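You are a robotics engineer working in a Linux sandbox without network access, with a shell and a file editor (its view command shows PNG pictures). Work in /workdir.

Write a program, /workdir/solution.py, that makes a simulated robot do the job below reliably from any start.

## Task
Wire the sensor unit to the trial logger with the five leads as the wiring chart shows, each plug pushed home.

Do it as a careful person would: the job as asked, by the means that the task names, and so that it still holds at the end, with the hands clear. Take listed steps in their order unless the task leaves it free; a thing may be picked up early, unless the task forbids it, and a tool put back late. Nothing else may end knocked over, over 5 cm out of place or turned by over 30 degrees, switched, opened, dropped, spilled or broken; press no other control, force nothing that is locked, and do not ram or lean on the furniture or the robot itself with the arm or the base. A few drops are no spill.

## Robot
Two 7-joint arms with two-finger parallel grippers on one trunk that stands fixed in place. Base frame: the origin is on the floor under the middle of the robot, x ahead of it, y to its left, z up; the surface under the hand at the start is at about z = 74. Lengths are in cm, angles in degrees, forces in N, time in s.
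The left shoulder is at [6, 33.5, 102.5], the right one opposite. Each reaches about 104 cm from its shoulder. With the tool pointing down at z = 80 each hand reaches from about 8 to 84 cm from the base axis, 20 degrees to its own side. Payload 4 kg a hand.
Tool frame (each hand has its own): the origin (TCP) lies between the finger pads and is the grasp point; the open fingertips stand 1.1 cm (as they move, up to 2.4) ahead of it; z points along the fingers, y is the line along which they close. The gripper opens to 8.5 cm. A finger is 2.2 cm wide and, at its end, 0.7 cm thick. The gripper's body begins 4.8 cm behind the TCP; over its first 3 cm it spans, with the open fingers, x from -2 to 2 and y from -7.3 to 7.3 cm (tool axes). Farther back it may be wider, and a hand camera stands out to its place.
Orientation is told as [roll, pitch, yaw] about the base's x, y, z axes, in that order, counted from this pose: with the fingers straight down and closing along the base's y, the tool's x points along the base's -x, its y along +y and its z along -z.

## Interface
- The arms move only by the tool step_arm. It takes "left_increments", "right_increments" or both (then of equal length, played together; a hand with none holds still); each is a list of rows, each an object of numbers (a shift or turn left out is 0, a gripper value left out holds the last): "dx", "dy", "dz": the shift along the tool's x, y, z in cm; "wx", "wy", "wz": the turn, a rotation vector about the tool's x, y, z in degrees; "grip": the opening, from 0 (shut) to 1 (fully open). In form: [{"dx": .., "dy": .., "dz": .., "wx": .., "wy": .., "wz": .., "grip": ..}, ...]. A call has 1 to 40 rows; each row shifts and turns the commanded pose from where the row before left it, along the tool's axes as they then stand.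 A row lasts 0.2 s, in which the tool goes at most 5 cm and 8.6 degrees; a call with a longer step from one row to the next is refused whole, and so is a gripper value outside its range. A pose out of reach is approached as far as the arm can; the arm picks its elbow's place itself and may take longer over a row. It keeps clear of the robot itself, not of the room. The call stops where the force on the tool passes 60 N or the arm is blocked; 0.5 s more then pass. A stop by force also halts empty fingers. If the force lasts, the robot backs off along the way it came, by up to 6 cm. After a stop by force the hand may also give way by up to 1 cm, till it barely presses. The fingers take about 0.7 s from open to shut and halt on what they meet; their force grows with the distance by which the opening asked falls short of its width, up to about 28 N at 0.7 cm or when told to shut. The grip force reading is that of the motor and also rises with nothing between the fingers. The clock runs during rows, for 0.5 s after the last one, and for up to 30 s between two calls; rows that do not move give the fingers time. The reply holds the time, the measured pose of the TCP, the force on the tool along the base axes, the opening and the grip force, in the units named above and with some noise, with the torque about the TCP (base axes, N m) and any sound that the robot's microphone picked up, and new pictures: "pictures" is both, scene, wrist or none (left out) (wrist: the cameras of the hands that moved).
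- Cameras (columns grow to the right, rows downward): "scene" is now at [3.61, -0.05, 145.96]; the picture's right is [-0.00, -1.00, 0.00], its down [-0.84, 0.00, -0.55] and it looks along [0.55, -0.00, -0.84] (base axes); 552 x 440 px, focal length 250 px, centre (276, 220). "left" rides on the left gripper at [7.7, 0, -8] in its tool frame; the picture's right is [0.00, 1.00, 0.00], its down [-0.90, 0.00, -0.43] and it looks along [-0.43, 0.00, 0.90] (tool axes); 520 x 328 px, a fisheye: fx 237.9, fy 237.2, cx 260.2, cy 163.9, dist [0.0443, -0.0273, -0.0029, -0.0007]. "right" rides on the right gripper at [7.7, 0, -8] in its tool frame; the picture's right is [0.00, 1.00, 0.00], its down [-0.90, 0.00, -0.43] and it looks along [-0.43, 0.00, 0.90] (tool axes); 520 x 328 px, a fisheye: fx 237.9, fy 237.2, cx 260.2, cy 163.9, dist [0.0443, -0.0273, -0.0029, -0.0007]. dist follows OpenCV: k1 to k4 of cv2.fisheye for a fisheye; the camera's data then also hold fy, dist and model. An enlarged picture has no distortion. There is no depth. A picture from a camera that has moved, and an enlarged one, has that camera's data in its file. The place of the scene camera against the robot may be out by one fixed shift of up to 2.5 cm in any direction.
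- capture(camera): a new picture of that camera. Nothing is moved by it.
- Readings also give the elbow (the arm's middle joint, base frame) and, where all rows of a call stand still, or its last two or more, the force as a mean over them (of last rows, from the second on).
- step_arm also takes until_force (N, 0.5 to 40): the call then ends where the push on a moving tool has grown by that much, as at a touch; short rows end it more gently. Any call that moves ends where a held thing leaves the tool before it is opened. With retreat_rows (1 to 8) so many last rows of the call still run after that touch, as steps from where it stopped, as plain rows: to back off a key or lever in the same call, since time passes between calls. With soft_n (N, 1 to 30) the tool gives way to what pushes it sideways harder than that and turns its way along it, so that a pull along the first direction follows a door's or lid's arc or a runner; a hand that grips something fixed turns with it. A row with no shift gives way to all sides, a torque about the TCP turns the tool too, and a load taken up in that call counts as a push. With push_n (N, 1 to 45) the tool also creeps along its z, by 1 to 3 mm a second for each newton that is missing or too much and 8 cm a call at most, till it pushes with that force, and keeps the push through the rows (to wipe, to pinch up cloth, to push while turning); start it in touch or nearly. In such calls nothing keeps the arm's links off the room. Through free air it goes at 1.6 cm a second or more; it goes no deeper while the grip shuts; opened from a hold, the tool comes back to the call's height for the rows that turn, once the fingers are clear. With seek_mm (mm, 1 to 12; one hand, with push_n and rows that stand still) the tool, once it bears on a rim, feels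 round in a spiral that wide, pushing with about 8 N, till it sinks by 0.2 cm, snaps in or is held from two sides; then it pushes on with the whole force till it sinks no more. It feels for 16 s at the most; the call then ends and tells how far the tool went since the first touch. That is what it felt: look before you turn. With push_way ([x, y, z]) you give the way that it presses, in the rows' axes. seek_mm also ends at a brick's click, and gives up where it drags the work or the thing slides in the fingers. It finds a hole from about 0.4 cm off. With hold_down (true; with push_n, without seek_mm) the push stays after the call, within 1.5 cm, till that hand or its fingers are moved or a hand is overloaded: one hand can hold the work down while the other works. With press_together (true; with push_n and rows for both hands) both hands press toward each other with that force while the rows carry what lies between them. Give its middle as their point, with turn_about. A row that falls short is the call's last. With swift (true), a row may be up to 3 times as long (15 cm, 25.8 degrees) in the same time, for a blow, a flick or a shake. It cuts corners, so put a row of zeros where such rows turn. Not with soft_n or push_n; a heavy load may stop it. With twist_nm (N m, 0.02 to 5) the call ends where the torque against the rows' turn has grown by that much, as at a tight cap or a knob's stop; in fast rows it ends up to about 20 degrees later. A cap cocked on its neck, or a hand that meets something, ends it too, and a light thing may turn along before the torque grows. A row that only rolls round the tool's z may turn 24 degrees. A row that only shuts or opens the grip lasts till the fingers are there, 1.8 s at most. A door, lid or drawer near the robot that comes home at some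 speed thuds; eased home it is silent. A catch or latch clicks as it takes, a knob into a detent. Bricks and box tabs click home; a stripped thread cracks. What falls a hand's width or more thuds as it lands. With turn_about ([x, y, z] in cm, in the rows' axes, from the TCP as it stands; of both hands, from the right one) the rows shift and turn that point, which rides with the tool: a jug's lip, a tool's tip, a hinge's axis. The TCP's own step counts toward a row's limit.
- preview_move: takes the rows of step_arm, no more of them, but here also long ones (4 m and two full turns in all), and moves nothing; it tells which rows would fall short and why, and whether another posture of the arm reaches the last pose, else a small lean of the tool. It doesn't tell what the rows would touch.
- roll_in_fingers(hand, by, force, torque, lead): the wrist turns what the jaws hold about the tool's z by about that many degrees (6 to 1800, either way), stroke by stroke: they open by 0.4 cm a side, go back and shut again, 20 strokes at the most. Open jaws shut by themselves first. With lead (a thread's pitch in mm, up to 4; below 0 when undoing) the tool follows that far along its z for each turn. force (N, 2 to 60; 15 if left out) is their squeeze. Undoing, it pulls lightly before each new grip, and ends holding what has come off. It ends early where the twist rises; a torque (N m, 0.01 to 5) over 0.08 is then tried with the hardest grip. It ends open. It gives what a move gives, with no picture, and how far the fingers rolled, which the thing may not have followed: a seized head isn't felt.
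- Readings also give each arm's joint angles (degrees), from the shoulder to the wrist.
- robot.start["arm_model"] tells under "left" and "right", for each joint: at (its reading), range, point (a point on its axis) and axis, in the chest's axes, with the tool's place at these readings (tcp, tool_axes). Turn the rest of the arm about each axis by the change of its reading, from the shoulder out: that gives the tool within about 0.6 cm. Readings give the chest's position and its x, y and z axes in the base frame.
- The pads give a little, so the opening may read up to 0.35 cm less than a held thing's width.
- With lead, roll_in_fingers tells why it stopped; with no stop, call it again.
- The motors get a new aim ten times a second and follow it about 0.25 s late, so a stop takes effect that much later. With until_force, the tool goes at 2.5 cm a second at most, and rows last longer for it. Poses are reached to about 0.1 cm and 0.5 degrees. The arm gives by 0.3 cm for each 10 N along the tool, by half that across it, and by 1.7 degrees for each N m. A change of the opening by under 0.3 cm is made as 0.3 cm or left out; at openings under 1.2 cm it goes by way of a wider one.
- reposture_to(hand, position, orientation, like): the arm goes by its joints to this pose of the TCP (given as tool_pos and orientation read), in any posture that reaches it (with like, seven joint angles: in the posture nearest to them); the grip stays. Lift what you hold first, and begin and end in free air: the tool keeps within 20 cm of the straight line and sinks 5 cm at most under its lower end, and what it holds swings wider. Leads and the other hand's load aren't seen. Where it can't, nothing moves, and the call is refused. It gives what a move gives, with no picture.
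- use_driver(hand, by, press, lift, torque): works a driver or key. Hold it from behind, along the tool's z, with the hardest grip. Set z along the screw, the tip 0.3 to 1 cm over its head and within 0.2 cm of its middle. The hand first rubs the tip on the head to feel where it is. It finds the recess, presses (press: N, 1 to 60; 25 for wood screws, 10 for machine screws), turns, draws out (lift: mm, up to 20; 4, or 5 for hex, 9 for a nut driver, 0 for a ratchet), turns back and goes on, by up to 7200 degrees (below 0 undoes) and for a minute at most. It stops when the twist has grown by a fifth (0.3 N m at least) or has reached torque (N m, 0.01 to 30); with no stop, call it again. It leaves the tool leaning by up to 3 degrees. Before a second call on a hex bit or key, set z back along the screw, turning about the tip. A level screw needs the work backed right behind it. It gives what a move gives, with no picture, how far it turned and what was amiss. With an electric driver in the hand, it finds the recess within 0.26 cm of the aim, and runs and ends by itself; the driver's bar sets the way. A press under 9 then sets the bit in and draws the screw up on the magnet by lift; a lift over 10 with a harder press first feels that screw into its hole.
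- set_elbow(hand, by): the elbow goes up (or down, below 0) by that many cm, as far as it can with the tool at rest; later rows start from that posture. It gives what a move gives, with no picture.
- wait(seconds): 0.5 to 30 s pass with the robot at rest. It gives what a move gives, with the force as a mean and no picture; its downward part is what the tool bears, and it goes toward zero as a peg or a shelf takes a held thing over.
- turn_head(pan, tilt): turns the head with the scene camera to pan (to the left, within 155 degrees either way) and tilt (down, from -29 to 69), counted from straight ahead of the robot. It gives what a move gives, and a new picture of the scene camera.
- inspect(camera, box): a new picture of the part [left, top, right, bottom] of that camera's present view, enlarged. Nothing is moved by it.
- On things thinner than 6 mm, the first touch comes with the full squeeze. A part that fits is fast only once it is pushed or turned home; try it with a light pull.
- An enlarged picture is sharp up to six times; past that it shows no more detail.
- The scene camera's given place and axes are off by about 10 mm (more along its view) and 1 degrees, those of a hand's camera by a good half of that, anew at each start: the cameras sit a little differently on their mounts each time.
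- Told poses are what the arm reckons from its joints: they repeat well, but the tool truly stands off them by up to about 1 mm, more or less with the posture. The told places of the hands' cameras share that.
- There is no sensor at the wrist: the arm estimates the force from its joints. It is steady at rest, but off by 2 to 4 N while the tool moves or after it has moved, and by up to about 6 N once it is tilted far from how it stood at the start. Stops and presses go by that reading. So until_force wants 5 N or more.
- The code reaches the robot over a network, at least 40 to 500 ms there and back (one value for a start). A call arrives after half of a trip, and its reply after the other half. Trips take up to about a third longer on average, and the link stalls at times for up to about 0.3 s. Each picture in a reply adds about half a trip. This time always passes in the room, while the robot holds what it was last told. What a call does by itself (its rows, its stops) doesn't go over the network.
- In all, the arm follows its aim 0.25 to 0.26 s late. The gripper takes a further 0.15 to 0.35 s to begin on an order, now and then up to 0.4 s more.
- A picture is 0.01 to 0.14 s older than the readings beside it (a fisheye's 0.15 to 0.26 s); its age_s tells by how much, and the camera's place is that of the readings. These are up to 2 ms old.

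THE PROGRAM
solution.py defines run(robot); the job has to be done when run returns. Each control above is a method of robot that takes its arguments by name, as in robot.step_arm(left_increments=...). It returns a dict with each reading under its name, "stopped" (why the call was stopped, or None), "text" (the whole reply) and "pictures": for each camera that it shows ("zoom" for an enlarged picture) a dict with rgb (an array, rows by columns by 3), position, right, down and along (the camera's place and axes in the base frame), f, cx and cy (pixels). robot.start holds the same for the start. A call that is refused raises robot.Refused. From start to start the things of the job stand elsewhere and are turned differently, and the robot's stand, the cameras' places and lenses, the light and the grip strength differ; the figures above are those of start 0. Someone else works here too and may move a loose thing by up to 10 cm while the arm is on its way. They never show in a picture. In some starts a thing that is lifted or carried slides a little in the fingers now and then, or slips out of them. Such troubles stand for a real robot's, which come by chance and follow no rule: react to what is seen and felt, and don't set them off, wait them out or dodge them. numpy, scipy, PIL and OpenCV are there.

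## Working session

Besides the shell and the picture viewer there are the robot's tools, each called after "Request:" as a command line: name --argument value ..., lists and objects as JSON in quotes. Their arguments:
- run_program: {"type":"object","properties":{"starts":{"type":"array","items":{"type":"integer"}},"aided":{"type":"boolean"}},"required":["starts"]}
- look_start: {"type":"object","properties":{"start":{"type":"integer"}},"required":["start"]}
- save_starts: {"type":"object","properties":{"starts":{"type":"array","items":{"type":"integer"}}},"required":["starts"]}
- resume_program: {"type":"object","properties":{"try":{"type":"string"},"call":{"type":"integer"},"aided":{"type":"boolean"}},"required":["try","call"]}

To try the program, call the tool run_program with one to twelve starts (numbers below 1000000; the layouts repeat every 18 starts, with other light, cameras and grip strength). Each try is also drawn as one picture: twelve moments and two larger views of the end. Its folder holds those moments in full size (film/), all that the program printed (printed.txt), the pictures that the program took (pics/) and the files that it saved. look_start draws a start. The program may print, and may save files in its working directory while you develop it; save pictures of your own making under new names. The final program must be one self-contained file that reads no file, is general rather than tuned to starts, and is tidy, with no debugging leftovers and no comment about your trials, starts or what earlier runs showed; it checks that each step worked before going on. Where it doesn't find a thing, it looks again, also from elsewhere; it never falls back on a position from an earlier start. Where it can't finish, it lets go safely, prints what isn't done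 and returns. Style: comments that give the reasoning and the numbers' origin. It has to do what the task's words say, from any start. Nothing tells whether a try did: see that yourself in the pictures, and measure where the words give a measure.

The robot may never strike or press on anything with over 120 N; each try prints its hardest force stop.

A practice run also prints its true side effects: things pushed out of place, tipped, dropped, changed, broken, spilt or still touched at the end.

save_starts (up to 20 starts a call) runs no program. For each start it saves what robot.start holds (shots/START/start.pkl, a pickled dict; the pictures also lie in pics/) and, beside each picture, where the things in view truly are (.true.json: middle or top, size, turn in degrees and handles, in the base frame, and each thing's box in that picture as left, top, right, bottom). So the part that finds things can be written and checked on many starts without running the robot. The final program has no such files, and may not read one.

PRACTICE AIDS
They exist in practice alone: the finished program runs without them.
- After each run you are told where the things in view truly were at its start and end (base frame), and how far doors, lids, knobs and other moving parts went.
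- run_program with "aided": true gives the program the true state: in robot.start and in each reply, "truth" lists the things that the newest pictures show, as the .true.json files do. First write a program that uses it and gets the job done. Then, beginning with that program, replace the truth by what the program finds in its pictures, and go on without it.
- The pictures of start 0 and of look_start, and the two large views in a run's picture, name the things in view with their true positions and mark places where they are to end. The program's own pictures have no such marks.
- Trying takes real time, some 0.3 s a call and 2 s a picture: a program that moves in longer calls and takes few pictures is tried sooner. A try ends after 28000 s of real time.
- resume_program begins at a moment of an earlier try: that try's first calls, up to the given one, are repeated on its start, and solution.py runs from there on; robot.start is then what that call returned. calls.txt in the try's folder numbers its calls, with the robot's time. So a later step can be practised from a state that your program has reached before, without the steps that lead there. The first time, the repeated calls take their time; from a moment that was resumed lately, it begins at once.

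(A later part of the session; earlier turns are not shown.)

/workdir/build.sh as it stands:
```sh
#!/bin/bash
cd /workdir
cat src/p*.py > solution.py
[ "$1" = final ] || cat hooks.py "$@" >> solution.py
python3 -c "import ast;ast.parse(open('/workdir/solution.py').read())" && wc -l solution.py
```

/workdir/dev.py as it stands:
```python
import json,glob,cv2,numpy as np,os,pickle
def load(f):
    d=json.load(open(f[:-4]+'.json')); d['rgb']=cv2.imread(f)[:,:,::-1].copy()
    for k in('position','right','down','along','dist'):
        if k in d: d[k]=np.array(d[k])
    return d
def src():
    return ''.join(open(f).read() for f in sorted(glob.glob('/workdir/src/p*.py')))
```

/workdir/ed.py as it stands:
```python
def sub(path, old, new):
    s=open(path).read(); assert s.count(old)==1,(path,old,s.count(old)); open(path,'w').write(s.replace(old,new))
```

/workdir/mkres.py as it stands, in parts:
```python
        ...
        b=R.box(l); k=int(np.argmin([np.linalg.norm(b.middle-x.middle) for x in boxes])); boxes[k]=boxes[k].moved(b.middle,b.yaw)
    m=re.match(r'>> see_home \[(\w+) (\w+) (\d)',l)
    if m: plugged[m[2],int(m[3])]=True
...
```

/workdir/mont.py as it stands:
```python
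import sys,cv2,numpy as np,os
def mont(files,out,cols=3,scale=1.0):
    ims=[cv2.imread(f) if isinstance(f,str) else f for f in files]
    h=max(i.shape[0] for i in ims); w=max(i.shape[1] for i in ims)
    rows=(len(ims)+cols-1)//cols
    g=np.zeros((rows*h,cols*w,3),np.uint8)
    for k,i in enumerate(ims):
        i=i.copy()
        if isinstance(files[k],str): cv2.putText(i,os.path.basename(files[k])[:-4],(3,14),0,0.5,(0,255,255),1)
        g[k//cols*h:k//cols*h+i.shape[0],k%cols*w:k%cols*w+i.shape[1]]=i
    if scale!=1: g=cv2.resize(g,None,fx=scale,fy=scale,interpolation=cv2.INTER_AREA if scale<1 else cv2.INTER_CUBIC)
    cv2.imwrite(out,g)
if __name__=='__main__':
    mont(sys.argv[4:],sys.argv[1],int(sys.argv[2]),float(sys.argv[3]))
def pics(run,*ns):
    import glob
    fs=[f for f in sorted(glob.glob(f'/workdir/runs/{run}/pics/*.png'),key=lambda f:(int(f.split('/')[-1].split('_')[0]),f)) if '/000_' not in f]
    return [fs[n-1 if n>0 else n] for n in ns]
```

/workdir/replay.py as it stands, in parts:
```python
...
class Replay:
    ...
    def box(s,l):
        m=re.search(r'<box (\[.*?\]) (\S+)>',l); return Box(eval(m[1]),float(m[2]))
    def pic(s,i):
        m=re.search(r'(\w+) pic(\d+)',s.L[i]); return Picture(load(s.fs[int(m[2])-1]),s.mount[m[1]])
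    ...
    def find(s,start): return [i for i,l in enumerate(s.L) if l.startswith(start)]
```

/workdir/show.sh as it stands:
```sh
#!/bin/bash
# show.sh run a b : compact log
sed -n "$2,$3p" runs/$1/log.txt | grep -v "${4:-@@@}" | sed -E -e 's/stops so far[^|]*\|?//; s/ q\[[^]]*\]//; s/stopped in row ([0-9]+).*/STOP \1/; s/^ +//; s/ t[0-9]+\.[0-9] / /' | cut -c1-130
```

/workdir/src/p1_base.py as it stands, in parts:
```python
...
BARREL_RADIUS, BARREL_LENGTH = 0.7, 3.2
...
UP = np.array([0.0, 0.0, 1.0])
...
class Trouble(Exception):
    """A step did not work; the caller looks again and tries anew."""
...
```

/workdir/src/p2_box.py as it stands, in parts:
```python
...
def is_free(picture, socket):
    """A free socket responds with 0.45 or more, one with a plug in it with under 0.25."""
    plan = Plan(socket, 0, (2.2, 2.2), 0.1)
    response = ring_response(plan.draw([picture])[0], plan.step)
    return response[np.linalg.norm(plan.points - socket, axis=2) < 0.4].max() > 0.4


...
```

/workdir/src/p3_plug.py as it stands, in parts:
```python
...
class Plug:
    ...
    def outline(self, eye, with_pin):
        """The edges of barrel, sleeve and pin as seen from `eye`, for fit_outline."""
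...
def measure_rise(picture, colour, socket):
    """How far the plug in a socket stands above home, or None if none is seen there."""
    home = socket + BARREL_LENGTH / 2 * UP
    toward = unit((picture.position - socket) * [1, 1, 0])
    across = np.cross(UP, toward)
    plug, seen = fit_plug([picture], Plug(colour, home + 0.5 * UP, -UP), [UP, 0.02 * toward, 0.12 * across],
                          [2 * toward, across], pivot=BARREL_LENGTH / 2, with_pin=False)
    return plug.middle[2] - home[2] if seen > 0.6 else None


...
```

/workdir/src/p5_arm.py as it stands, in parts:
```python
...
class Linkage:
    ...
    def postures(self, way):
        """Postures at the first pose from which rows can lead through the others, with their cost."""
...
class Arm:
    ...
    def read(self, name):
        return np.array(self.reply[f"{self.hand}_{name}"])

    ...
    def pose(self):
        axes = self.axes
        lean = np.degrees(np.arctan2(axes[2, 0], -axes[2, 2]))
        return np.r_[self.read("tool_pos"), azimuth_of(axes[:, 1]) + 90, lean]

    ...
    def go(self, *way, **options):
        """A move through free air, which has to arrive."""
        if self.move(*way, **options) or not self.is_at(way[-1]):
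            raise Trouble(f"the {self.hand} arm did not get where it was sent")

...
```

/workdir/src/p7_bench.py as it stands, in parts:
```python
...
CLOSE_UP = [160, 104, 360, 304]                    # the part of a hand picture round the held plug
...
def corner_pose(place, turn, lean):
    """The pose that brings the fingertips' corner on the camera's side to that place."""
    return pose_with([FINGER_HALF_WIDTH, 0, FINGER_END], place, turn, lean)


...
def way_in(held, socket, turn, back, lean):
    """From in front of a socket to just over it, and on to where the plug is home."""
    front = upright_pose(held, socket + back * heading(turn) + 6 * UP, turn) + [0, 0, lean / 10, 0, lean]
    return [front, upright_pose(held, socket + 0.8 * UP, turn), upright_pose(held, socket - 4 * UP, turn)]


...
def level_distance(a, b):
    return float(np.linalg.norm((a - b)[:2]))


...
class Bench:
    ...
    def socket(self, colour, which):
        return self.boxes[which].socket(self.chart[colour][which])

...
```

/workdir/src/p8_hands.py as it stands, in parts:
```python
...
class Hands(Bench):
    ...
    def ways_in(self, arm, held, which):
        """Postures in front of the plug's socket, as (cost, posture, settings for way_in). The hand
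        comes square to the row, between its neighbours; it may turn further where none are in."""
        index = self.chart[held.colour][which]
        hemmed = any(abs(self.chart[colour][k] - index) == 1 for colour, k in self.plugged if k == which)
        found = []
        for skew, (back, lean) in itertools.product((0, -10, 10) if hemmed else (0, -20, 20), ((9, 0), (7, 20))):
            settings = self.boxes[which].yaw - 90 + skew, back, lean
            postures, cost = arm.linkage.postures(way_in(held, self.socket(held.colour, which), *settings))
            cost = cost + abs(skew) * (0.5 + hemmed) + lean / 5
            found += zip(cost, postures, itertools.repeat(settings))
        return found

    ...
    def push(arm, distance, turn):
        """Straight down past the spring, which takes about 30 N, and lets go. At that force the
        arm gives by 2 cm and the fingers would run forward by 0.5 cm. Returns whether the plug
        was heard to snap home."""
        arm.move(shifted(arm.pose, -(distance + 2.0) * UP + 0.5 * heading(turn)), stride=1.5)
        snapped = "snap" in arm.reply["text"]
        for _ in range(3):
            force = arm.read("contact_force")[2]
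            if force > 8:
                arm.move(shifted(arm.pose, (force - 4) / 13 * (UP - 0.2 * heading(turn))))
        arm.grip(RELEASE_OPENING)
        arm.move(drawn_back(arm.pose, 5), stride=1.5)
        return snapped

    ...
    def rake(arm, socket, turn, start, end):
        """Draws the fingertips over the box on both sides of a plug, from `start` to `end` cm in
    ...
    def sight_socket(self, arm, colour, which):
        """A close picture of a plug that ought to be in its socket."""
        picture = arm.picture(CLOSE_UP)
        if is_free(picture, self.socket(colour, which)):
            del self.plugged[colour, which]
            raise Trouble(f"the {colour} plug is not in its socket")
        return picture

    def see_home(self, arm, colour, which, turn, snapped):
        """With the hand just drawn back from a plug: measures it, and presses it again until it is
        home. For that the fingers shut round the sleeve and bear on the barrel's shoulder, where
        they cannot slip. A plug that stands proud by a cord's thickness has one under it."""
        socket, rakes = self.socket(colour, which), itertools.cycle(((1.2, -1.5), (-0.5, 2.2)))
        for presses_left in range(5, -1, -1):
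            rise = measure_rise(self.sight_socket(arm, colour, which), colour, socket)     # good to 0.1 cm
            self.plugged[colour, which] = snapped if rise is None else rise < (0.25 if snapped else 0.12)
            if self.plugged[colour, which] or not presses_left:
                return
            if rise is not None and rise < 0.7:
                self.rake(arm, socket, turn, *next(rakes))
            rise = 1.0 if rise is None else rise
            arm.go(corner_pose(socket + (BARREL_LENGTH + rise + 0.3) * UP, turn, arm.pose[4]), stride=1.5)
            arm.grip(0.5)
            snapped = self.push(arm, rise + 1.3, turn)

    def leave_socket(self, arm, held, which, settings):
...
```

```bash
cd /workdir; cat replay.py; cat src/p7_bench.py
```

```text
import re
from dev import *
from mont import *
exec(src())
class Replay:
    def __init__(s,run):
        s.run=run; s.L=L=open(f'/workdir/runs/{run}/log.txt').read().split('\n')
        s.fs=[f for f in sorted(glob.glob(f'/workdir/runs/{run}/pics/*.png'),key=lambda f:(int(f.split('/')[-1].split('_')[0]),f)) if '/000_' not in f]
        h=next(i for i,l in enumerate(L) if l.startswith('>> calibrate_head'))
        r=next(i for i,l in enumerate(L) if l.startswith('>> calibrate_hand [right'))
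        sol=lambda a,b:[l for l in L[a:b] if 'solve_sightings' in l]
        m=lambda l:np.array(eval(re.search(r'\[(\[.*?\])',l)[1]))
        s.mount={'left':m(sol(0,r)[-1]),'right':m(sol(0,h)[-1]),'scene':m(sol(h,h+9)[0])}
        s.boxes=[s.box(sol(0,r)[-1]),s.box(sol(0,h)[-1])]
        for k,b in enumerate(s.boxes): b.learn_print([s.pic(h+1+k)])
    def box(s,l):
        m=re.search(r'<box (\[.*?\]) (\S+)>',l); return Box(eval(m[1]),float(m[2]))
    def pic(s,i):
        m=re.search(r'(\w+) pic(\d+)',s.L[i]); return Picture(load(s.fs[int(m[2])-1]),s.mount[m[1]])
    def plug(s,l,k=0):
        m=re.findall(r'<(\w+) (\[.*?\]) az(\S+) el(\S+)>',l)[k]; return Plug(m[0],eval(m[1]),heading(float(m[2]),float(m[3])))
    def arm(s,i):
        l=next(s.L[k] for k in range(i,0,-1) if re.match(r'   #\d+ (step|repo)',s.L[k]))
        m=re.search(r' ([lr]) (\[.*?\]) o(\S+),(\S+) ',l); a=Arm.__new__(Arm); a.hand={'l':'left','r':'right'}[m[1]]
        # exact axes from the told camera
        a.reply={a.hand+'_tool_pos':eval(m[2]),a.hand+'_orientation':[0,float(m[3]),float(m[4])],a.hand+'_width':1.4}
        return a
    def find(s,start): return [i for i,l in enumerate(s.L) if l.startswith(start)]


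# ---------------------------------------------------------------------------
# Grips
# ---------------------------------------------------------------------------
# For plugging in, a lying plug is taken with the hand leaning along it. Turned upright, it then
# hangs clear of the gripper's body, is pushed largely along the fingers and is in full view of
# the hand's camera. Other leans than the first serve where the wrist or the elbow is at its end.
LEANS = {50.0: 0, 60.0: 8, 40.0: 15}               # degrees: cost
GRIP_DEPTH = 0.55         # of the fingers' lower corner under the plug's axis: 0.15 cm over the table
GRIP_MARGIN = 1.0         # of the fingers from the barrel's front, as it slips about 0.5 cm when pushed
PIVOT = -0.8              # from the barrel's middle to where the pads touch it in that hold
RELEASE_OPENING = 2.2     # clears both the barrel and the plugs in the next sockets
CLOSE_UP = [160, 104, 360, 304]                    # the part of a hand picture round the held plug
# Turn (to the arm's own side), lean and distance of the views from which a box is measured.
VIEWS = ((90, 35, 25), (40, 30, 19), (110, 50, 19), (150, -5, 22),
         (185, -25, 18), (70, 15, 26), (120, 10, 19), (20, 10, 24))
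HANDY = 160               # plans that cost more strain the joints, so the plug is rather laid anew
LEAD_LENGTH = CORD_LENGTH + 2 * SLEEVE_LENGTH + BARREL_LENGTH      # between the barrels' middles
SLACK_REACH = 33.0        # from a socket, over the table: what is left of a cord that arches down from it


def leaning_hold(colour, lean):
    """The plug in the tool frame, as it is meant to be held for plugging in."""
    axis = heading(0, lean)
    ahead = GRIP_MARGIN + 2 * FINGER_HALF_WIDTH * axis[0] - BARREL_LENGTH / 2
    corner = np.array([-FINGER_HALF_WIDTH, 0, FINGER_END])
    return Plug(colour, corner + GRIP_DEPTH * np.cross([0, 1, 0], axis) + ahead * axis, axis)


def shifting_holds(colour):
    """For shifting a plug it is held from straight above, with the fingertips over any cords. The
    holds come in groups: by the barrel's sides, by the sides of one half of it, and, where a wall
    or another plug leaves no room for these, by its ends above pin and sleeve."""
    return [[Plug(colour, [x, 0, FINGER_END - 0.3], [sense, 0, 0]) for sense in (1, -1) for x in shifts]
            for shifts in ((0,), (1.3, -1.3))] + [[Plug(colour, [-0.6, 0, FINGER_END + 0.1], [0, sense, 0])
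                                                   for sense in (1, -1)]]


def width_of(held):
    return BARREL_LENGTH if abs(held.axis[1]) > 0.7 else 2 * BARREL_RADIUS


def opening_for(held):
    """Before the grip: a little room on both sides, and least where the fingers stand by a wall."""
    return width_of(held) + (0.8 if abs(held.axis[0]) == 1 else 1.4)


def pose_holding(held, plug):
    """The pose in which the held plug lies level where `plug` does."""
    return pose_with(held.middle, plug.middle, azimuth_of(plug.axis) + azimuth_of(held.axis), elevation_of(held.axis))


def upright_pose(held, tip, turn):
    """The pose in which the held plug points straight down with its tip at that place."""
    return pose_with(held.at(TIP), tip, turn, np.degrees(np.arctan2(held.axis[2], held.axis[0])) - 90)


def corner_pose(place, turn, lean):
    """The pose that brings the fingertips' corner on the camera's side to that place."""
    return pose_with([FINGER_HALF_WIDTH, 0, FINGER_END], place, turn, lean)


def drawn_back(pose, distance):
    return shifted(pose, -distance * tool_axes(*pose[3:])[:, 2])


def way_down(grasp):
    """From high over a plug, by a pose from which the camera sees it ahead of the fingers."""
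    return [shifted(grasp, 13 * UP), shifted(grasp, 7 * UP - 0.06 * grasp[4] * heading(grasp[3])), grasp]


def way_across(grasp, drop):
    """Over other plugs to a new place. The hand turns late, when it is clear of any wall."""
    drop = np.r_[drop[:3], grasp[3] + wrap(drop[3] - grasp[3]), drop[4]]
    return [shifted(pose, 2 * UP) for pose in (grasp, np.r_[(grasp + drop)[:3] / 2, grasp[3:]], drop)]


def way_out(held, place):
    """From where a hanging lead just touches the table, in an arc that keeps its cord straight.
    High up the hand leans by 50 degrees, as the wrist does not bend far enough to point down."""
    drop = shifted(pose_holding(held, place), 0.2 * UP)
    lean = np.copysign(50, held.axis[0]) - drop[4]
    return [drop + np.r_[CORD_LENGTH * (way - place.axis), 0, lean * way[2]]
            for way in heading(azimuth_of(place.axis), [90, 55, 25, 0])]


def way_in(held, socket, turn, back, lean):
    """From in front of a socket to just over it, and on to where the plug is home."""
    front = upright_pose(held, socket + back * heading(turn) + 6 * UP, turn) + [0, 0, lean / 10, 0, lean]
    return [front, upright_pose(held, socket + 0.8 * UP, turn), upright_pose(held, socket - 4 * UP, turn)]


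def first(entry):
    return entry[0]


def level_distance(a, b):
    return float(np.linalg.norm((a - b)[:2]))


def travel_cost(start, goal):
    change = np.abs(goal - start)
    return 0.1 * change.max(-1) + 0.03 * change.sum(-1)


# The routes lead to the plug and on to the socket; the settings are those of way_in.
Plugging = namedtuple("Plugging", "cost arm held fetch carry settings")
# `plugs` are the loose ones that are seen, by the index of the box that each is meant for;
# `under` is the index of a box that stands over the cord.
Lead = namedtuple("Lead", "lateness colour plugs under")


# ---------------------------------------------------------------------------
# The bench and the robot's ways about it
# ---------------------------------------------------------------------------
class Bench:
    def __init__(self, robot):
        self.robot = robot
        self.arms = [Arm(robot, hand) for hand in SIDE]
        self.head = self.chart = self.table = None
        self.boxes = []                            # the sensor unit, then the logger
        self.height = TABLE_GUESS
        self.plugged = {}                          # (colour, box index): whether it is known to be home
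        self.glimpsed = []                         # plugs that only a hand's camera has shown
        self.pinned = {}                           # colour: whether a box stood over its cord when last seen
        self.setbacks = Counter()                  # by colour, since a plug last went in

    def socket(self, colour, which):
        return self.boxes[which].socket(self.chart[colour][which])

    def other(self, arm):
        return self.arms[arm is self.arms[0]]

    @property
    def middle(self):
        return (self.boxes[0].middle + self.boxes[1].middle) / 2

    # --- Moving about --------------------------------------------------------------------------
    def gap(self, points):
        """How far each point keeps from the boxes, their plugs and the chart. The chart stands
        4 cm or more behind the boxes, leans back by over 30 degrees and is under 32 cm high."""
        height = points[..., 2] - self.height
        if not self.boxes:
            return np.maximum(60 - points[..., 0], height - 32)
        right, back, up = np.moveaxis([box.local(points) for box in self.boxes], -1, 0)
        chart = np.max([BOX_HALF_WIDTH + 4 + height / 2 - back.min(0), height - 32, np.abs(right).min(0) - 32], 0)
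        rows = np.max([np.abs(right) - 2 * PITCH - 1, np.abs(back) - 1, up - 7], 0)
        return np.min([chart, *rows[list({which for _, which in self.plugged})],
                       *(box.distance(points) for box in self.boxes)], 0)

    def fits(self, pose, opening, margin=0.25):
        return self.gap(hand_at(pose, opening)).min() > margin

    def route(self, arm, start, goal, tether=None):
        """The cost of the best way between two postures, and the postures that lead along it. It
        goes straight or by one of many random detours, well over the table, clear of the boxes,
        the cords over them, the trunk and the other hand, and within a cord's length of `tether`."""
        middles = (start + goal) / 2 + np.random.default_rng(0).normal(size=(140, 7)) * np.linspace(0, 50, 140)[:, None]
        middles = middles[np.r_[True, np.isfinite(arm.linkage.strain(middles[1:]))]]
        paths = np.hstack([np.linspace(start, middles, 7, axis=1), np.linspace(middles, goal, 7, axis=1)[:, 1:]])
        tcp, tool, _, _ = arm.linkage.forward(paths.reshape(-1, 7))
        points = (tcp[:, None] + hand_shape(3.0, False) @ tool.transpose(0, 2, 1)).reshape(len(paths), 13, -1, 3)
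        tcp = tcp.reshape(len(paths), 13, 3)
        other = self.other(arm)
        measures = [(points[..., 2].min(2), self.height + 12, 2), (self.gap(points).min(2), 3, 1),
                    (np.hypot(points[..., 0], points[..., 1]).min(2), 25, 2), (arm.side * tcp[..., 1], -25, 3),
                    (distance_to_segment(points, other.pose[:3], other.pose[:3] - 35 * other.axes[:, 2]).min(2), 14, 1)]
        if self.plugged:                           # the cords arch up to 20 cm over the sockets
            ends = self.boxes[0].socket(0), self.boxes[1].socket(4)
            beside = distance_to_segment(points[..., :2], ends[0][:2], ends[1][:2]) - 6
            measures.append((np.maximum(beside, points[..., 2] - ends[0][2] - 20).min(2), 0, 1.5))
        if tether is not None:
            measures.append((-np.linalg.norm(tcp - tether, axis=2), 3 - CORD_LENGTH, 1))
        # Where an end of the way itself falls short of a bound, the way may do so by a little more.
        good = np.all([values.min(1) > min(bound, values[0, [0, -1]].min() - leeway)
                       for values, bound, leeway in measures], 0)
        cost = (travel_cost(start, middles) + travel_cost(middles, goal) + 3 * (np.arange(len(paths)) > 0)
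                + 0.15 * np.linalg.norm(np.diff(tcp, axis=1), axis=2).sum(1))
        best = np.where(good, cost, np.inf).argmin()
        return (cost[best], [middles[best], goal] if best else [goal]) if good.any() else (np.inf, None)

    def route_to(self, arm, way):
        """The cost and the route to the best posture from which rows can go on along a way."""
        postures, cost = arm.linkage.postures(way)
        best = np.inf, None
        for k in np.argsort(cost + travel_cost(arm.posture, postures))[:4]:
            travel, route = self.route(arm, arm.posture, postures[k])
            if cost[k] + travel < best[0]:
                best = cost[k] + travel, route
        return best

    def rest(self, arm):
        """Up out of the cords' way and to the resting pose, if need be by way of a few rows."""
        for _ in range(5):
            if arm.pose[2] < self.height + 12:
                arm.move(np.r_[arm.pose[:2], self.height + 14, arm.pose[3:]])
            _, route = self.route(arm, arm.posture, REST_JOINTS)
            if route:
                with suppress(Trouble):
                    return arm.swing(route, arm.rest_pose)
            toward = arm.rest_pose - arm.pose
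            toward[3] = wrap(toward[3])
            arm.move(arm.pose + np.clip(toward, [-15, -15, -2, -20, -20], [15, 15, 12, 20, 20]))

    # --- Getting to know the bench -------------------------------------------------------------
    def refine_box(self, which, pictures, mount):
        """Sets a box's pose by the rings of its free sockets."""
        sightings = [(picture, 0, index, pixel) for picture in pictures
                     for index, pixel in sight_rings(picture, self.boxes[which])]
        if sightings:
            _, (self.boxes[which],), _ = solve_sightings(
                sightings, [self.boxes[which]], mount, np.zeros(6), [0.3, 0.3, 0.07, 1])

    def find_boxes(self):
        top = self.height + BOX_HEIGHT
        whole = self.head.enlarge(corners_of((40, 90), (-50, 50), (top,)))
        rows = find_rows(whole, Plan([65, 0, top], -90, (55, 30), 0.2))
        close = self.head.enlarge([box.corners(4) for _, box, _ in rows])
        rows = find_rows(close, Plan((rows[0][1].middle + rows[1][1].middle) / 2, -90, (36, 20), 0.15))
        if min(score for score, _, _ in rows) < 0.25 or rows[0][2] == rows[1][2]:
            raise Trouble("the two boxes were not found")
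        self.boxes = [box for _, box, _ in sorted(rows, key=lambda row: not row[2])]
        for which in (0, 1):
            self.refine_box(which, [close], self.head.mount)
            self.boxes[which].learn_print([close])

    def calibrate_hand(self, arm, which):
        """Looks at a box's rings from several sides. That gives both the box's pose and the true
        place of the hand's camera, which is told to only about 1 cm."""
        sightings = []
        guess = box = self.boxes[which]
        for turn, lean, distance in VIEWS:
            if len(sightings) >= 19:               # four views are enough
                break
            pose = viewing_pose(box.middle, arm.side * turn, lean, distance)
            _, route = self.route_to(arm, [pose, pose])
            if not route or not self.fits(pose, 4.0, 1.5):
                continue
            arm.swing(route, pose)
            picture = arm.picture()
            # Until the camera's place is known, the box may seem nearer or farther than it is.
            seen, match = max((track_box([picture], box.moved(box.middle + rise * UP, box.yaw), 5, 4.5)
                               for rise in np.arange(-2, 2.1, 0.5)), key=lambda result: result[1])
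            new = [(picture, 0, index, pixel) for index, pixel in sight_rings(picture, seen)]
            if match > 0.4 and len(new) >= 3:
                sightings += new
                arm.mount, (box,), miss = solve_sightings(
                    sightings, [guess], np.zeros(6), [0.6, 0.6, 0.9, 0.6, 0.6, 0.6], [3, 3, 0.2, 3])
                if miss > 0.6:
                    raise Trouble("a box moved while it was measured")
        if len(sightings) < 13:
            raise Trouble(f"the {arm.hand} hand saw too little of the sockets")
        self.boxes[which] = box

    def calibrate_head(self):
        """Sets the head camera's place by the measured rings; returns the labels' shapes."""
        pictures = [self.head.enlarge(box.corners(2)) for box in self.boxes]
        sightings = [(picture, which, index, pixel) for which, picture in enumerate(pictures)
                     for index, pixel in sight_rings(picture, track_box([picture], self.boxes[which], 5, 4.5)[0])]
        if len(sightings) < 7:
            raise Trouble("the head saw too little of the sockets")
        mount, boxes, miss = solve_sightings(
            sightings, self.boxes, np.zeros(6), [1.5, 1.5, 2, 1, 1, 1], [0.08, 0.08, 0.08, 0.2])
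        if miss > 1 or max(np.linalg.norm(new.middle - old.middle) for new, old in zip(boxes, self.boxes)) > 0.5:
            raise Trouble("a box moved while it was measured")
        self.head.mount = mount
        for picture, box in zip(pictures, self.boxes):
            box.learn_print([picture.remounted(mount)])
        return [read_labels([picture.remounted(mount)], box) for picture, box in zip(pictures, self.boxes)]

    def study_chart(self, labels):
        wide = self.head.enlarge(self.middle + corners_of((5, 30), (-40, 40), (0, 30)))
        swatches = np.array(list(find_swatches(wide, self.table.colour, self.boxes).values()))
        # The words reach 0.8 swatch widths to the sides, and the white row may lie above or below.
        low, high = swatches.min((0, 1)), swatches.max((0, 1))
        margin = (high - low) * [0.9, 0.4]
        close = self.head.enlarge(wide.position + wide.rays(np.array([low - margin, high + margin])) * 100)
        self.chart = read_chart(close, find_swatches(close, self.table.colour, self.boxes), labels)

    def survey(self, pan, tilt):
        self.head, self.boxes = Head(self.robot, pan, tilt), []
        self.find_boxes()
        for which, arm in enumerate(self.arms):
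            arm.grip(FULL_OPENING)
            self.calibrate_hand(arm, which)
            self.rest(arm)
        # A box may stand on a cord, so one height alone does not tell the table's.
        self.height = float(np.median([box.middle[2] - BOX_HEIGHT for box in self.boxes] + [TABLE_GUESS]))
        labels = self.calibrate_head()
        self.look()
        self.study_chart(labels)

    def table_from(self, pictures, plan):
        return Table(pictures, plan, self.boxes, [self.socket(*end) for end in self.plugged])

    def table_plan(self):
        """From 14 cm behind the sockets to past the table's edge, some 40 cm before them."""
        return Plan([self.middle[0] - 15, self.middle[1], self.height + BARREL_RADIUS], -90, (56, 29), 0.125)

    def look(self):
        """With both arms at rest: the boxes and the table anew, as anything may have been moved."""
        plan = self.table_plan()
        pictures = [self.head.enlarge(plan.middle + corners_of((-27, 29), (y - 18, y + 18), [0])) for y in (0, 34, -34)]
        for which, box in enumerate(self.boxes):
            seen, match = follow_box(pictures, box)
            if match > 0.35 and (level_distance(seen.middle, box.middle) > 0.6 or abs(seen.yaw - box.yaw) > 3):
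                self.boxes[which] = seen
                self.pinned = {colour: True for colour in self.pinned if self.pinned[colour]}
        self.table = self.table_from(pictures, plan)

    def look_closer(self):
        """The hands look down from beside the boxes, which shows what these hide from the head."""
        for arm, box in zip(self.arms, self.boxes):
            poses = [viewing_pose(box.point(-14 * arm.side, -6), arm.side * turn, lean, 42)
                     for turn, lean in ((90, 20), (130, 10), (50, 25))]
            _, route, pose = min(((*self.route_to(arm, [pose, pose]), pose) for pose in poses), key=first)
            if route:
                arm.grip(FULL_OPENING)
                arm.swing(route, pose)
                table = self.table_from([arm.picture()], self.table_plan())
                self.glimpsed += [plug for colour in COLOURS for plug in table.plugs(colour)]
                self.rest(arm)

    def loose_plugs(self, colour):
        plugs = self.table.plugs(colour)
        for plug in self.glimpsed:
            if plug.colour == colour and all(level_distance(plug.middle, other.middle) > 4 for other in plugs):
                plugs.append(plug)
        return plugs

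    def sight_box(self, arm, which):
        """Sets a box's pose from the hand before it, and returns the picture."""
        picture = arm.picture()
        seen, match = follow_box([picture], self.boxes[which])
        if match < 0.35:                           # a top full of plugs still matches by 0.5
            raise Trouble("the box is not where it was")
        self.boxes[which] = seen
        self.refine_box(which, [picture], arm.mount)
        return picture
```

```bash
cd /workdir; cat > t_free2.py <<'E'
from replay import *
import glob
CH=dict(red=(0,1),blue=(1,0),yellow=(2,3),green=(3,4),white=(4,2))
from collections import Counter
C=Counter()
for d in sorted(glob.glob('runs/030*')):
    R=Replay(d[5:]); inn=set()
    for i in R.find('>> see_home'):
        m=re.match(r'>> see_home \[(\w+) (\w+) (\d)',R.L[i]); c,w=m[2],int(m[3])
        k=max(j for j in range(i) if 'solve_sightings' in R.L[j] or 'follow_box' in R.L[j]); box=R.box(R.L[k])
        p=R.pic(i+1); idx=CH[c][w]; inn.add((w,idx))
        for j in (idx-1,idx,idx+1):
            if 0<=j<5:
                r=measure_rise(p,c,box.socket(j)); f=is_free(p,box.socket(j))
                key=('in' if (w,j) in inn else 'empty', 'own' if j==idx else 'nb', 'free' if f else 'notfree', 'None' if r is None else 'fit'); C[key]+=1
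                if key[0]=='empty' and r is not None: print(d,i,j,r,f)
                if key[0]=='in' and j==idx and (r is None or f): print('own',d,i,j,r,f)
for k,v in sorted(C.items()): print(k,v)
E
python3 t_free2.py; for r in 023_start11 023_start16 029_start11 029_start16; do n=$(grep -n ">> revisit" runs/$r/log.txt | head -1 | cut -d: -f1); echo $r; ./show.sh $r $n $((n+60)) | grep "measure_rise\|>> push\|leave_s"; done
```

```text
runs/030_start12600 251 1 0.5831660611470255 True
own runs/030_start12600 901 0 1.0614442374153015 True
runs/030_start13556 280 1 0.3323835558139052 True
runs/030_start14511 283 0 0.5947482356949791 True
runs/030_start15469 220 2 1.3389986817605006 True
runs/030_start18328 215 3 1.4382893693930754 True
runs/030_start18328 339 1 0.8221448122464636 True
('empty', 'nb', 'free', 'None') 88
('empty', 'nb', 'free', 'fit') 6
('empty', 'nb', 'notfree', 'None') 2
('in', 'nb', 'notfree', 'fit') 106
('in', 'own', 'free', 'fit') 1
('in', 'own', 'notfree', 'fit') 126
023_start11
= measure_rise 0.05
>> leave_socket [right <white [-0.16, 0.0, 2.62] az0.0 el50.0> 0 [-186.42 7 20]]
= measure_rise 0.02
= measure_rise 0.05
= measure_rise 0.03
= measure_rise 0.08
= measure_rise 0.03
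= measure_rise 0.04
= measure_rise 0.04
023_start16
= measure_rise 0.03
>> leave_socket [left <white [-0.16, 0.0, 2.62] az0.0 el50.0> 0 [-175.27 9 0]]
= measure_rise 0.09
= measure_rise 0.72
= measure_rise 0.11
= measure_rise 0.10
= measure_rise 0.05
= measure_rise 0.07
= measure_rise 0.10
029_start11
= measure_rise 0.07
>> leave_socket [right <white [-0.16, 0.0, 2.62] az0.0 el50.0> 0 [-187.26 7 20]]
= measure_rise 0.26
= measure_rise 0.05
= measure_rise 0.06
= measure_rise 0.05
= measure_rise 0.03
= measure_rise 0.11
= measure_rise 0.09
029_start16
= measure_rise 0.02
>> leave_socket [left <white [-0.16, 0.0, 2.62] az0.0 el50.0> 0 [-175.26 9 0]]
= measure_rise 0.21
= measure_rise 0.16
= measure_rise 0.53
= measure_rise 0.19
= measure_rise 0.11
= measure_rise -0.05
= measure_rise -0.03
```

```bash
cd /workdir; cat >> t_free2.py <<'E'
E
python3 - <<'E'
import re
s=open('/workdir/t_free2.py').read()
s=s.replace("CH=dict","import replay\n_fp=fit_plug\nSEEN=[]\ndef _w(*a,**k):\n    r=_fp(*a,**k); SEEN.append(r[1]); return r\nmeasure_rise.__globals__['fit_plug']=_w\nS={'in':[],'empty':[]}\nCH=dict",1)
s=s.replace("C[key]+=1","C[key]+=1; S[key[0]].append(round(SEEN[-1],2))")
s+="print(sorted(S['in'])[:15],sorted(S['empty'])[-15:])\n"
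open('/workdir/t_free2.py','w').write(s)
E
python3 t_free2.py | tail -1; grep -h -B1 measure_rise runs/02[3-9]*/log.txt runs/030*/log.txt | grep fit_plug | awk '{print $NF}' | tr -d ']' | sort | uniq -c | head -30
```

```text
[np.float64(0.83), np.float64(0.83), np.float64(0.83), np.float64(0.87), np.float64(0.87), np.float64(0.87), np.float64(0.88), np.float64(0.88), np.float64(0.88), np.float64(0.9), np.float64(0.9), np.float64(0.9), np.float64(0.9), np.float64(0.9), np.float64(0.9)] [np.float64(0.55), np.float64(0.57), np.float64(0.57), np.float64(0.57), np.float64(0.58), np.float64(0.6), np.float64(0.6), np.float64(0.6), np.float64(0.6), np.float64(0.62), np.float64(0.62), np.float64(0.63), np.float64(0.65), np.float64(0.65), np.float64(0.67)]
      1 0.63
      1 0.70
      1 0.75
      1 0.77
      3 0.78
      4 0.80
     10 0.82
     11 0.83
     31 0.85
     19 0.87
     34 0.88
     51 0.90
     41 0.92
     81 0.93
    100 0.95
    140 0.97
    314 0.98
    682 1.00
```

```bash
cd /workdir; cp -r src keep/src_030; python3 - <<'E'
from ed import sub
sub('src/p3_plug.py','''    """How far the plug in a socket stands above home, or None if none is seen there."""''',
'''    """How far the plug in a socket stands above home, or None if none is seen there. The lettering
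    behind an empty socket can pass for two thirds of a plug's outline."""''')
sub('src/p3_plug.py','if seen > 0.6 else None','if seen > 0.72 else None')
sub('src/p2_box.py','''    """A free socket responds with 0.45 or more, one with a plug in it with under 0.25."""''',
'''    """A free socket responds with 0.45 or more, one that a barrel covers with under 0.25."""''')
sub('src/p8_hands.py','''        comes square to the row, between its neighbours; it may turn further where none are in."""
        index = self.chart[held.colour][which]
''','''        comes square to the row, between its neighbours; it may turn further where none are in.
        Stretched beyond about 85 cm, the arm is too soft to push a plug home."""
        index, socket = self.chart[held.colour][which], self.socket(held.colour, which)
        stretch = max(0, level_distance(socket, arm.linkage.points[1]) - 84)
''')
sub('src/p8_hands.py','''arm.linkage.postures(way_in(held, self.socket(held.colour, which), *settings))
            cost = cost + abs(skew) * (0.5 + hemmed) + lean / 5''','''arm.linkage.postures(way_in(held, socket, *settings))
            cost = cost + abs(skew) * (0.5 + hemmed) + lean / 5 + 40 * stretch''')
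sub('src/p8_hands.py','''        """Straight down past the spring, which takes about 30 N, and lets go. At that force the
        arm gives by 2 cm and the fingers would run forward by 0.5 cm. Returns whether the plug
        was heard to snap home."""''','''        """Straight down past the spring, which takes about 30 N, and lets go. At that force the
        arm gives by 2 cm and the fingers would run forward by 0.5 cm. It is eased off as if it were at
        its stiffest, 19 N a cm, so that it never pulls. Returns whether the plug was heard to snap home."""''')
sub('src/p8_hands.py','(force - 4) / 13 *','(force - 3) / 19 *')
sub('src/p8_hands.py','''        """A close picture of a plug that ought to be in its socket."""
        picture = arm.picture(CLOSE_UP)
        if is_free(picture, self.socket(colour, which)):
            del self.plugged[colour, which]
            raise Trouble(f"the {colour} plug is not in its socket")
        return picture
''','''        """The rise of a plug that ought to be in its socket, good to 0.05 cm; None if it is hidden."""
        picture, socket = arm.picture(CLOSE_UP), self.socket(colour, which)
        rise = measure_rise(picture, colour, socket)
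        if rise is None and is_free(picture, socket):
            del self.plugged[colour, which]
            raise Trouble(f"the {colour} plug is not in its socket")
        return rise
''')
sub('src/p8_hands.py','''        socket, rakes = self.socket(colour, which), itertools.cycle(((1.2, -1.5), (-0.5, 2.2)))
        for presses_left in range(5, -1, -1):
            rise = measure_rise(self.sight_socket(arm, colour, which), colour, socket)     # good to 0.1 cm
            self.plugged[colour, which] = snapped if rise is None else rise < (0.25 if snapped else 0.12)
            if self.plugged[colour, which] or not presses_left:
                return
            if rise is not None and rise < 0.7:
                self.rake(arm, socket, turn, *next(rakes))
            rise = 1.0 if rise is None else rise
            arm.go(corner_pose(socket + (BARREL_LENGTH + rise + 0.3) * UP, turn, arm.pose[4]), stride=1.5)
''','''        socket, rakes = self.socket(colour, which), itertools.cycle(((1.2, -1.5), (-0.5, 2.2)))
        lean = arm.pose[4]
        for presses in range(6):
            rise = self.sight_socket(arm, colour, which)
            allowed = 0.14 if snapped or presses else 0.08     # in doubt, one more press does no harm
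            self.plugged[colour, which] = snapped if rise is None else rise < allowed
            if self.plugged[colour, which] or presses == 5:
                return
            if rise is not None and rise < 0.7 and (rise > 0.22 or presses):
                self.rake(arm, socket, turn, *next(rakes))
            rise = 1.0 if rise is None else rise
            arm.go(corner_pose(socket + (BARREL_LENGTH + rise + 0.3) * UP, turn, lean), stride=1.5)
''')
E
./build.sh; python3 - <<'E'
import pickle,numpy as np
s=pickle.load(open('/workdir/shots/0/start.pkl','rb'))
print(np.array(s['arm_model']['right']['point'])+s['chest position'])
E
grep -n "HANDY" src/*.py; sed -n 1,60p src/p1_base.py
```

```text
1999 solution.py
[[  5.99 -33.    89.64]
 [  5.89 -33.53 102.48]
 [ 12.17 -35.31 122.49]
 [ 18.21 -35.96 142.64]
 [ 34.4  -23.14 139.78]
 [ 42.8  -16.86 138.26]
 [ 42.83 -16.84 121.51]]
src/p7_bench.py:18:HANDY = 160               # plans that cost more strain the joints, so the plug is rather laid anew
src/p9_job.py:106:                                     if plan and plan.cost < HANDY - 35 + 6 * rank))
src/p9_job.py:183:                cost = (plan.cost / 20 + 70 * (plan.cost > HANDY) + 120 * self.is_crowded(plug)
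"""Wires the sensor unit to the trial logger with five leads, as the wiring chart shows.

1. The head finds the two boxes by their rows of sockets. Each hand then looks at one box from
   several sides, which fixes both the sockets and the cameras' true places: a socket takes a
   pin from only 0.2 cm off, while the cameras' places are told to about 1 cm.
2. The chart is read by matching its words with the labels on the boxes.
3. Plug by plug: a hand takes it off the table, turns it upright, measures how it sits in the
   fingers, feels it into its socket, pushes it home and checks that by sound and by its height.
   A plug that lies awkwardly is first laid anew, and a cord under a box is first freed.
4. After every step, whether it worked or not, the arms clear the view and the head looks anew.
   What is done next follows from that picture. At the end all plugs are measured once more.

Lengths are in cm, angles in degrees and forces in N. Costs have no unit and only rank choices.
"""
import copy
import itertools
from collections import Counter, namedtuple
from contextlib import suppress

import cv2
import numpy as np
from scipy.optimize import least_squares, linear_sum_assignment
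from scipy.sparse import csr_matrix
from scipy.sparse.csgraph import dijkstra
from scipy.spatial.transform import Rotation

# ---------------------------------------------------------------------------
# The parts' sizes in cm, measured in enlarged hand-camera pictures.
# ---------------------------------------------------------------------------
TABLE_GUESS = 74.0                       # from the robot's data sheet; refined from the sockets
BOX_HALF_LENGTH, BOX_HALF_WIDTH, BOX_HEIGHT = 11.0, 5.0, 4.8
PITCH, RING_RADIUS, HOLE_RADIUS = 4.0, 1.02, 0.4
BARREL_RADIUS, BARREL_LENGTH = 0.7, 3.2
PIN_RADIUS, PIN_LENGTH, TIP_RADIUS = 0.3, 3.0, 0.15
SLEEVE_RADIUS, SLEEVE_LENGTH = 0.4, 1.0   # the black cone between barrel and cord
CORD_RADIUS, CORD_LENGTH = 0.18, 43.0
COLOURS = ("red", "blue", "yellow", "green", "white")

UP = np.array([0.0, 0.0, 1.0])
SIDE = {"left": 1, "right": -1}


class Trouble(Exception):
    """A step did not work; the caller looks again and tries anew."""


# ---------------------------------------------------------------------------
# Geometry
# ---------------------------------------------------------------------------
def unit(v):
    v = np.asarray(v, float)
    return v / np.maximum(np.linalg.norm(v, axis=-1, keepdims=True), 1e-9)


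def wrap(degrees):
    return (degrees + 180.0) % 360.0 - 180.0


def heading(azimuth, elevation=0.0):
    """Unit vector(s) at that angle from the base's x axis and above the horizontal."""
```

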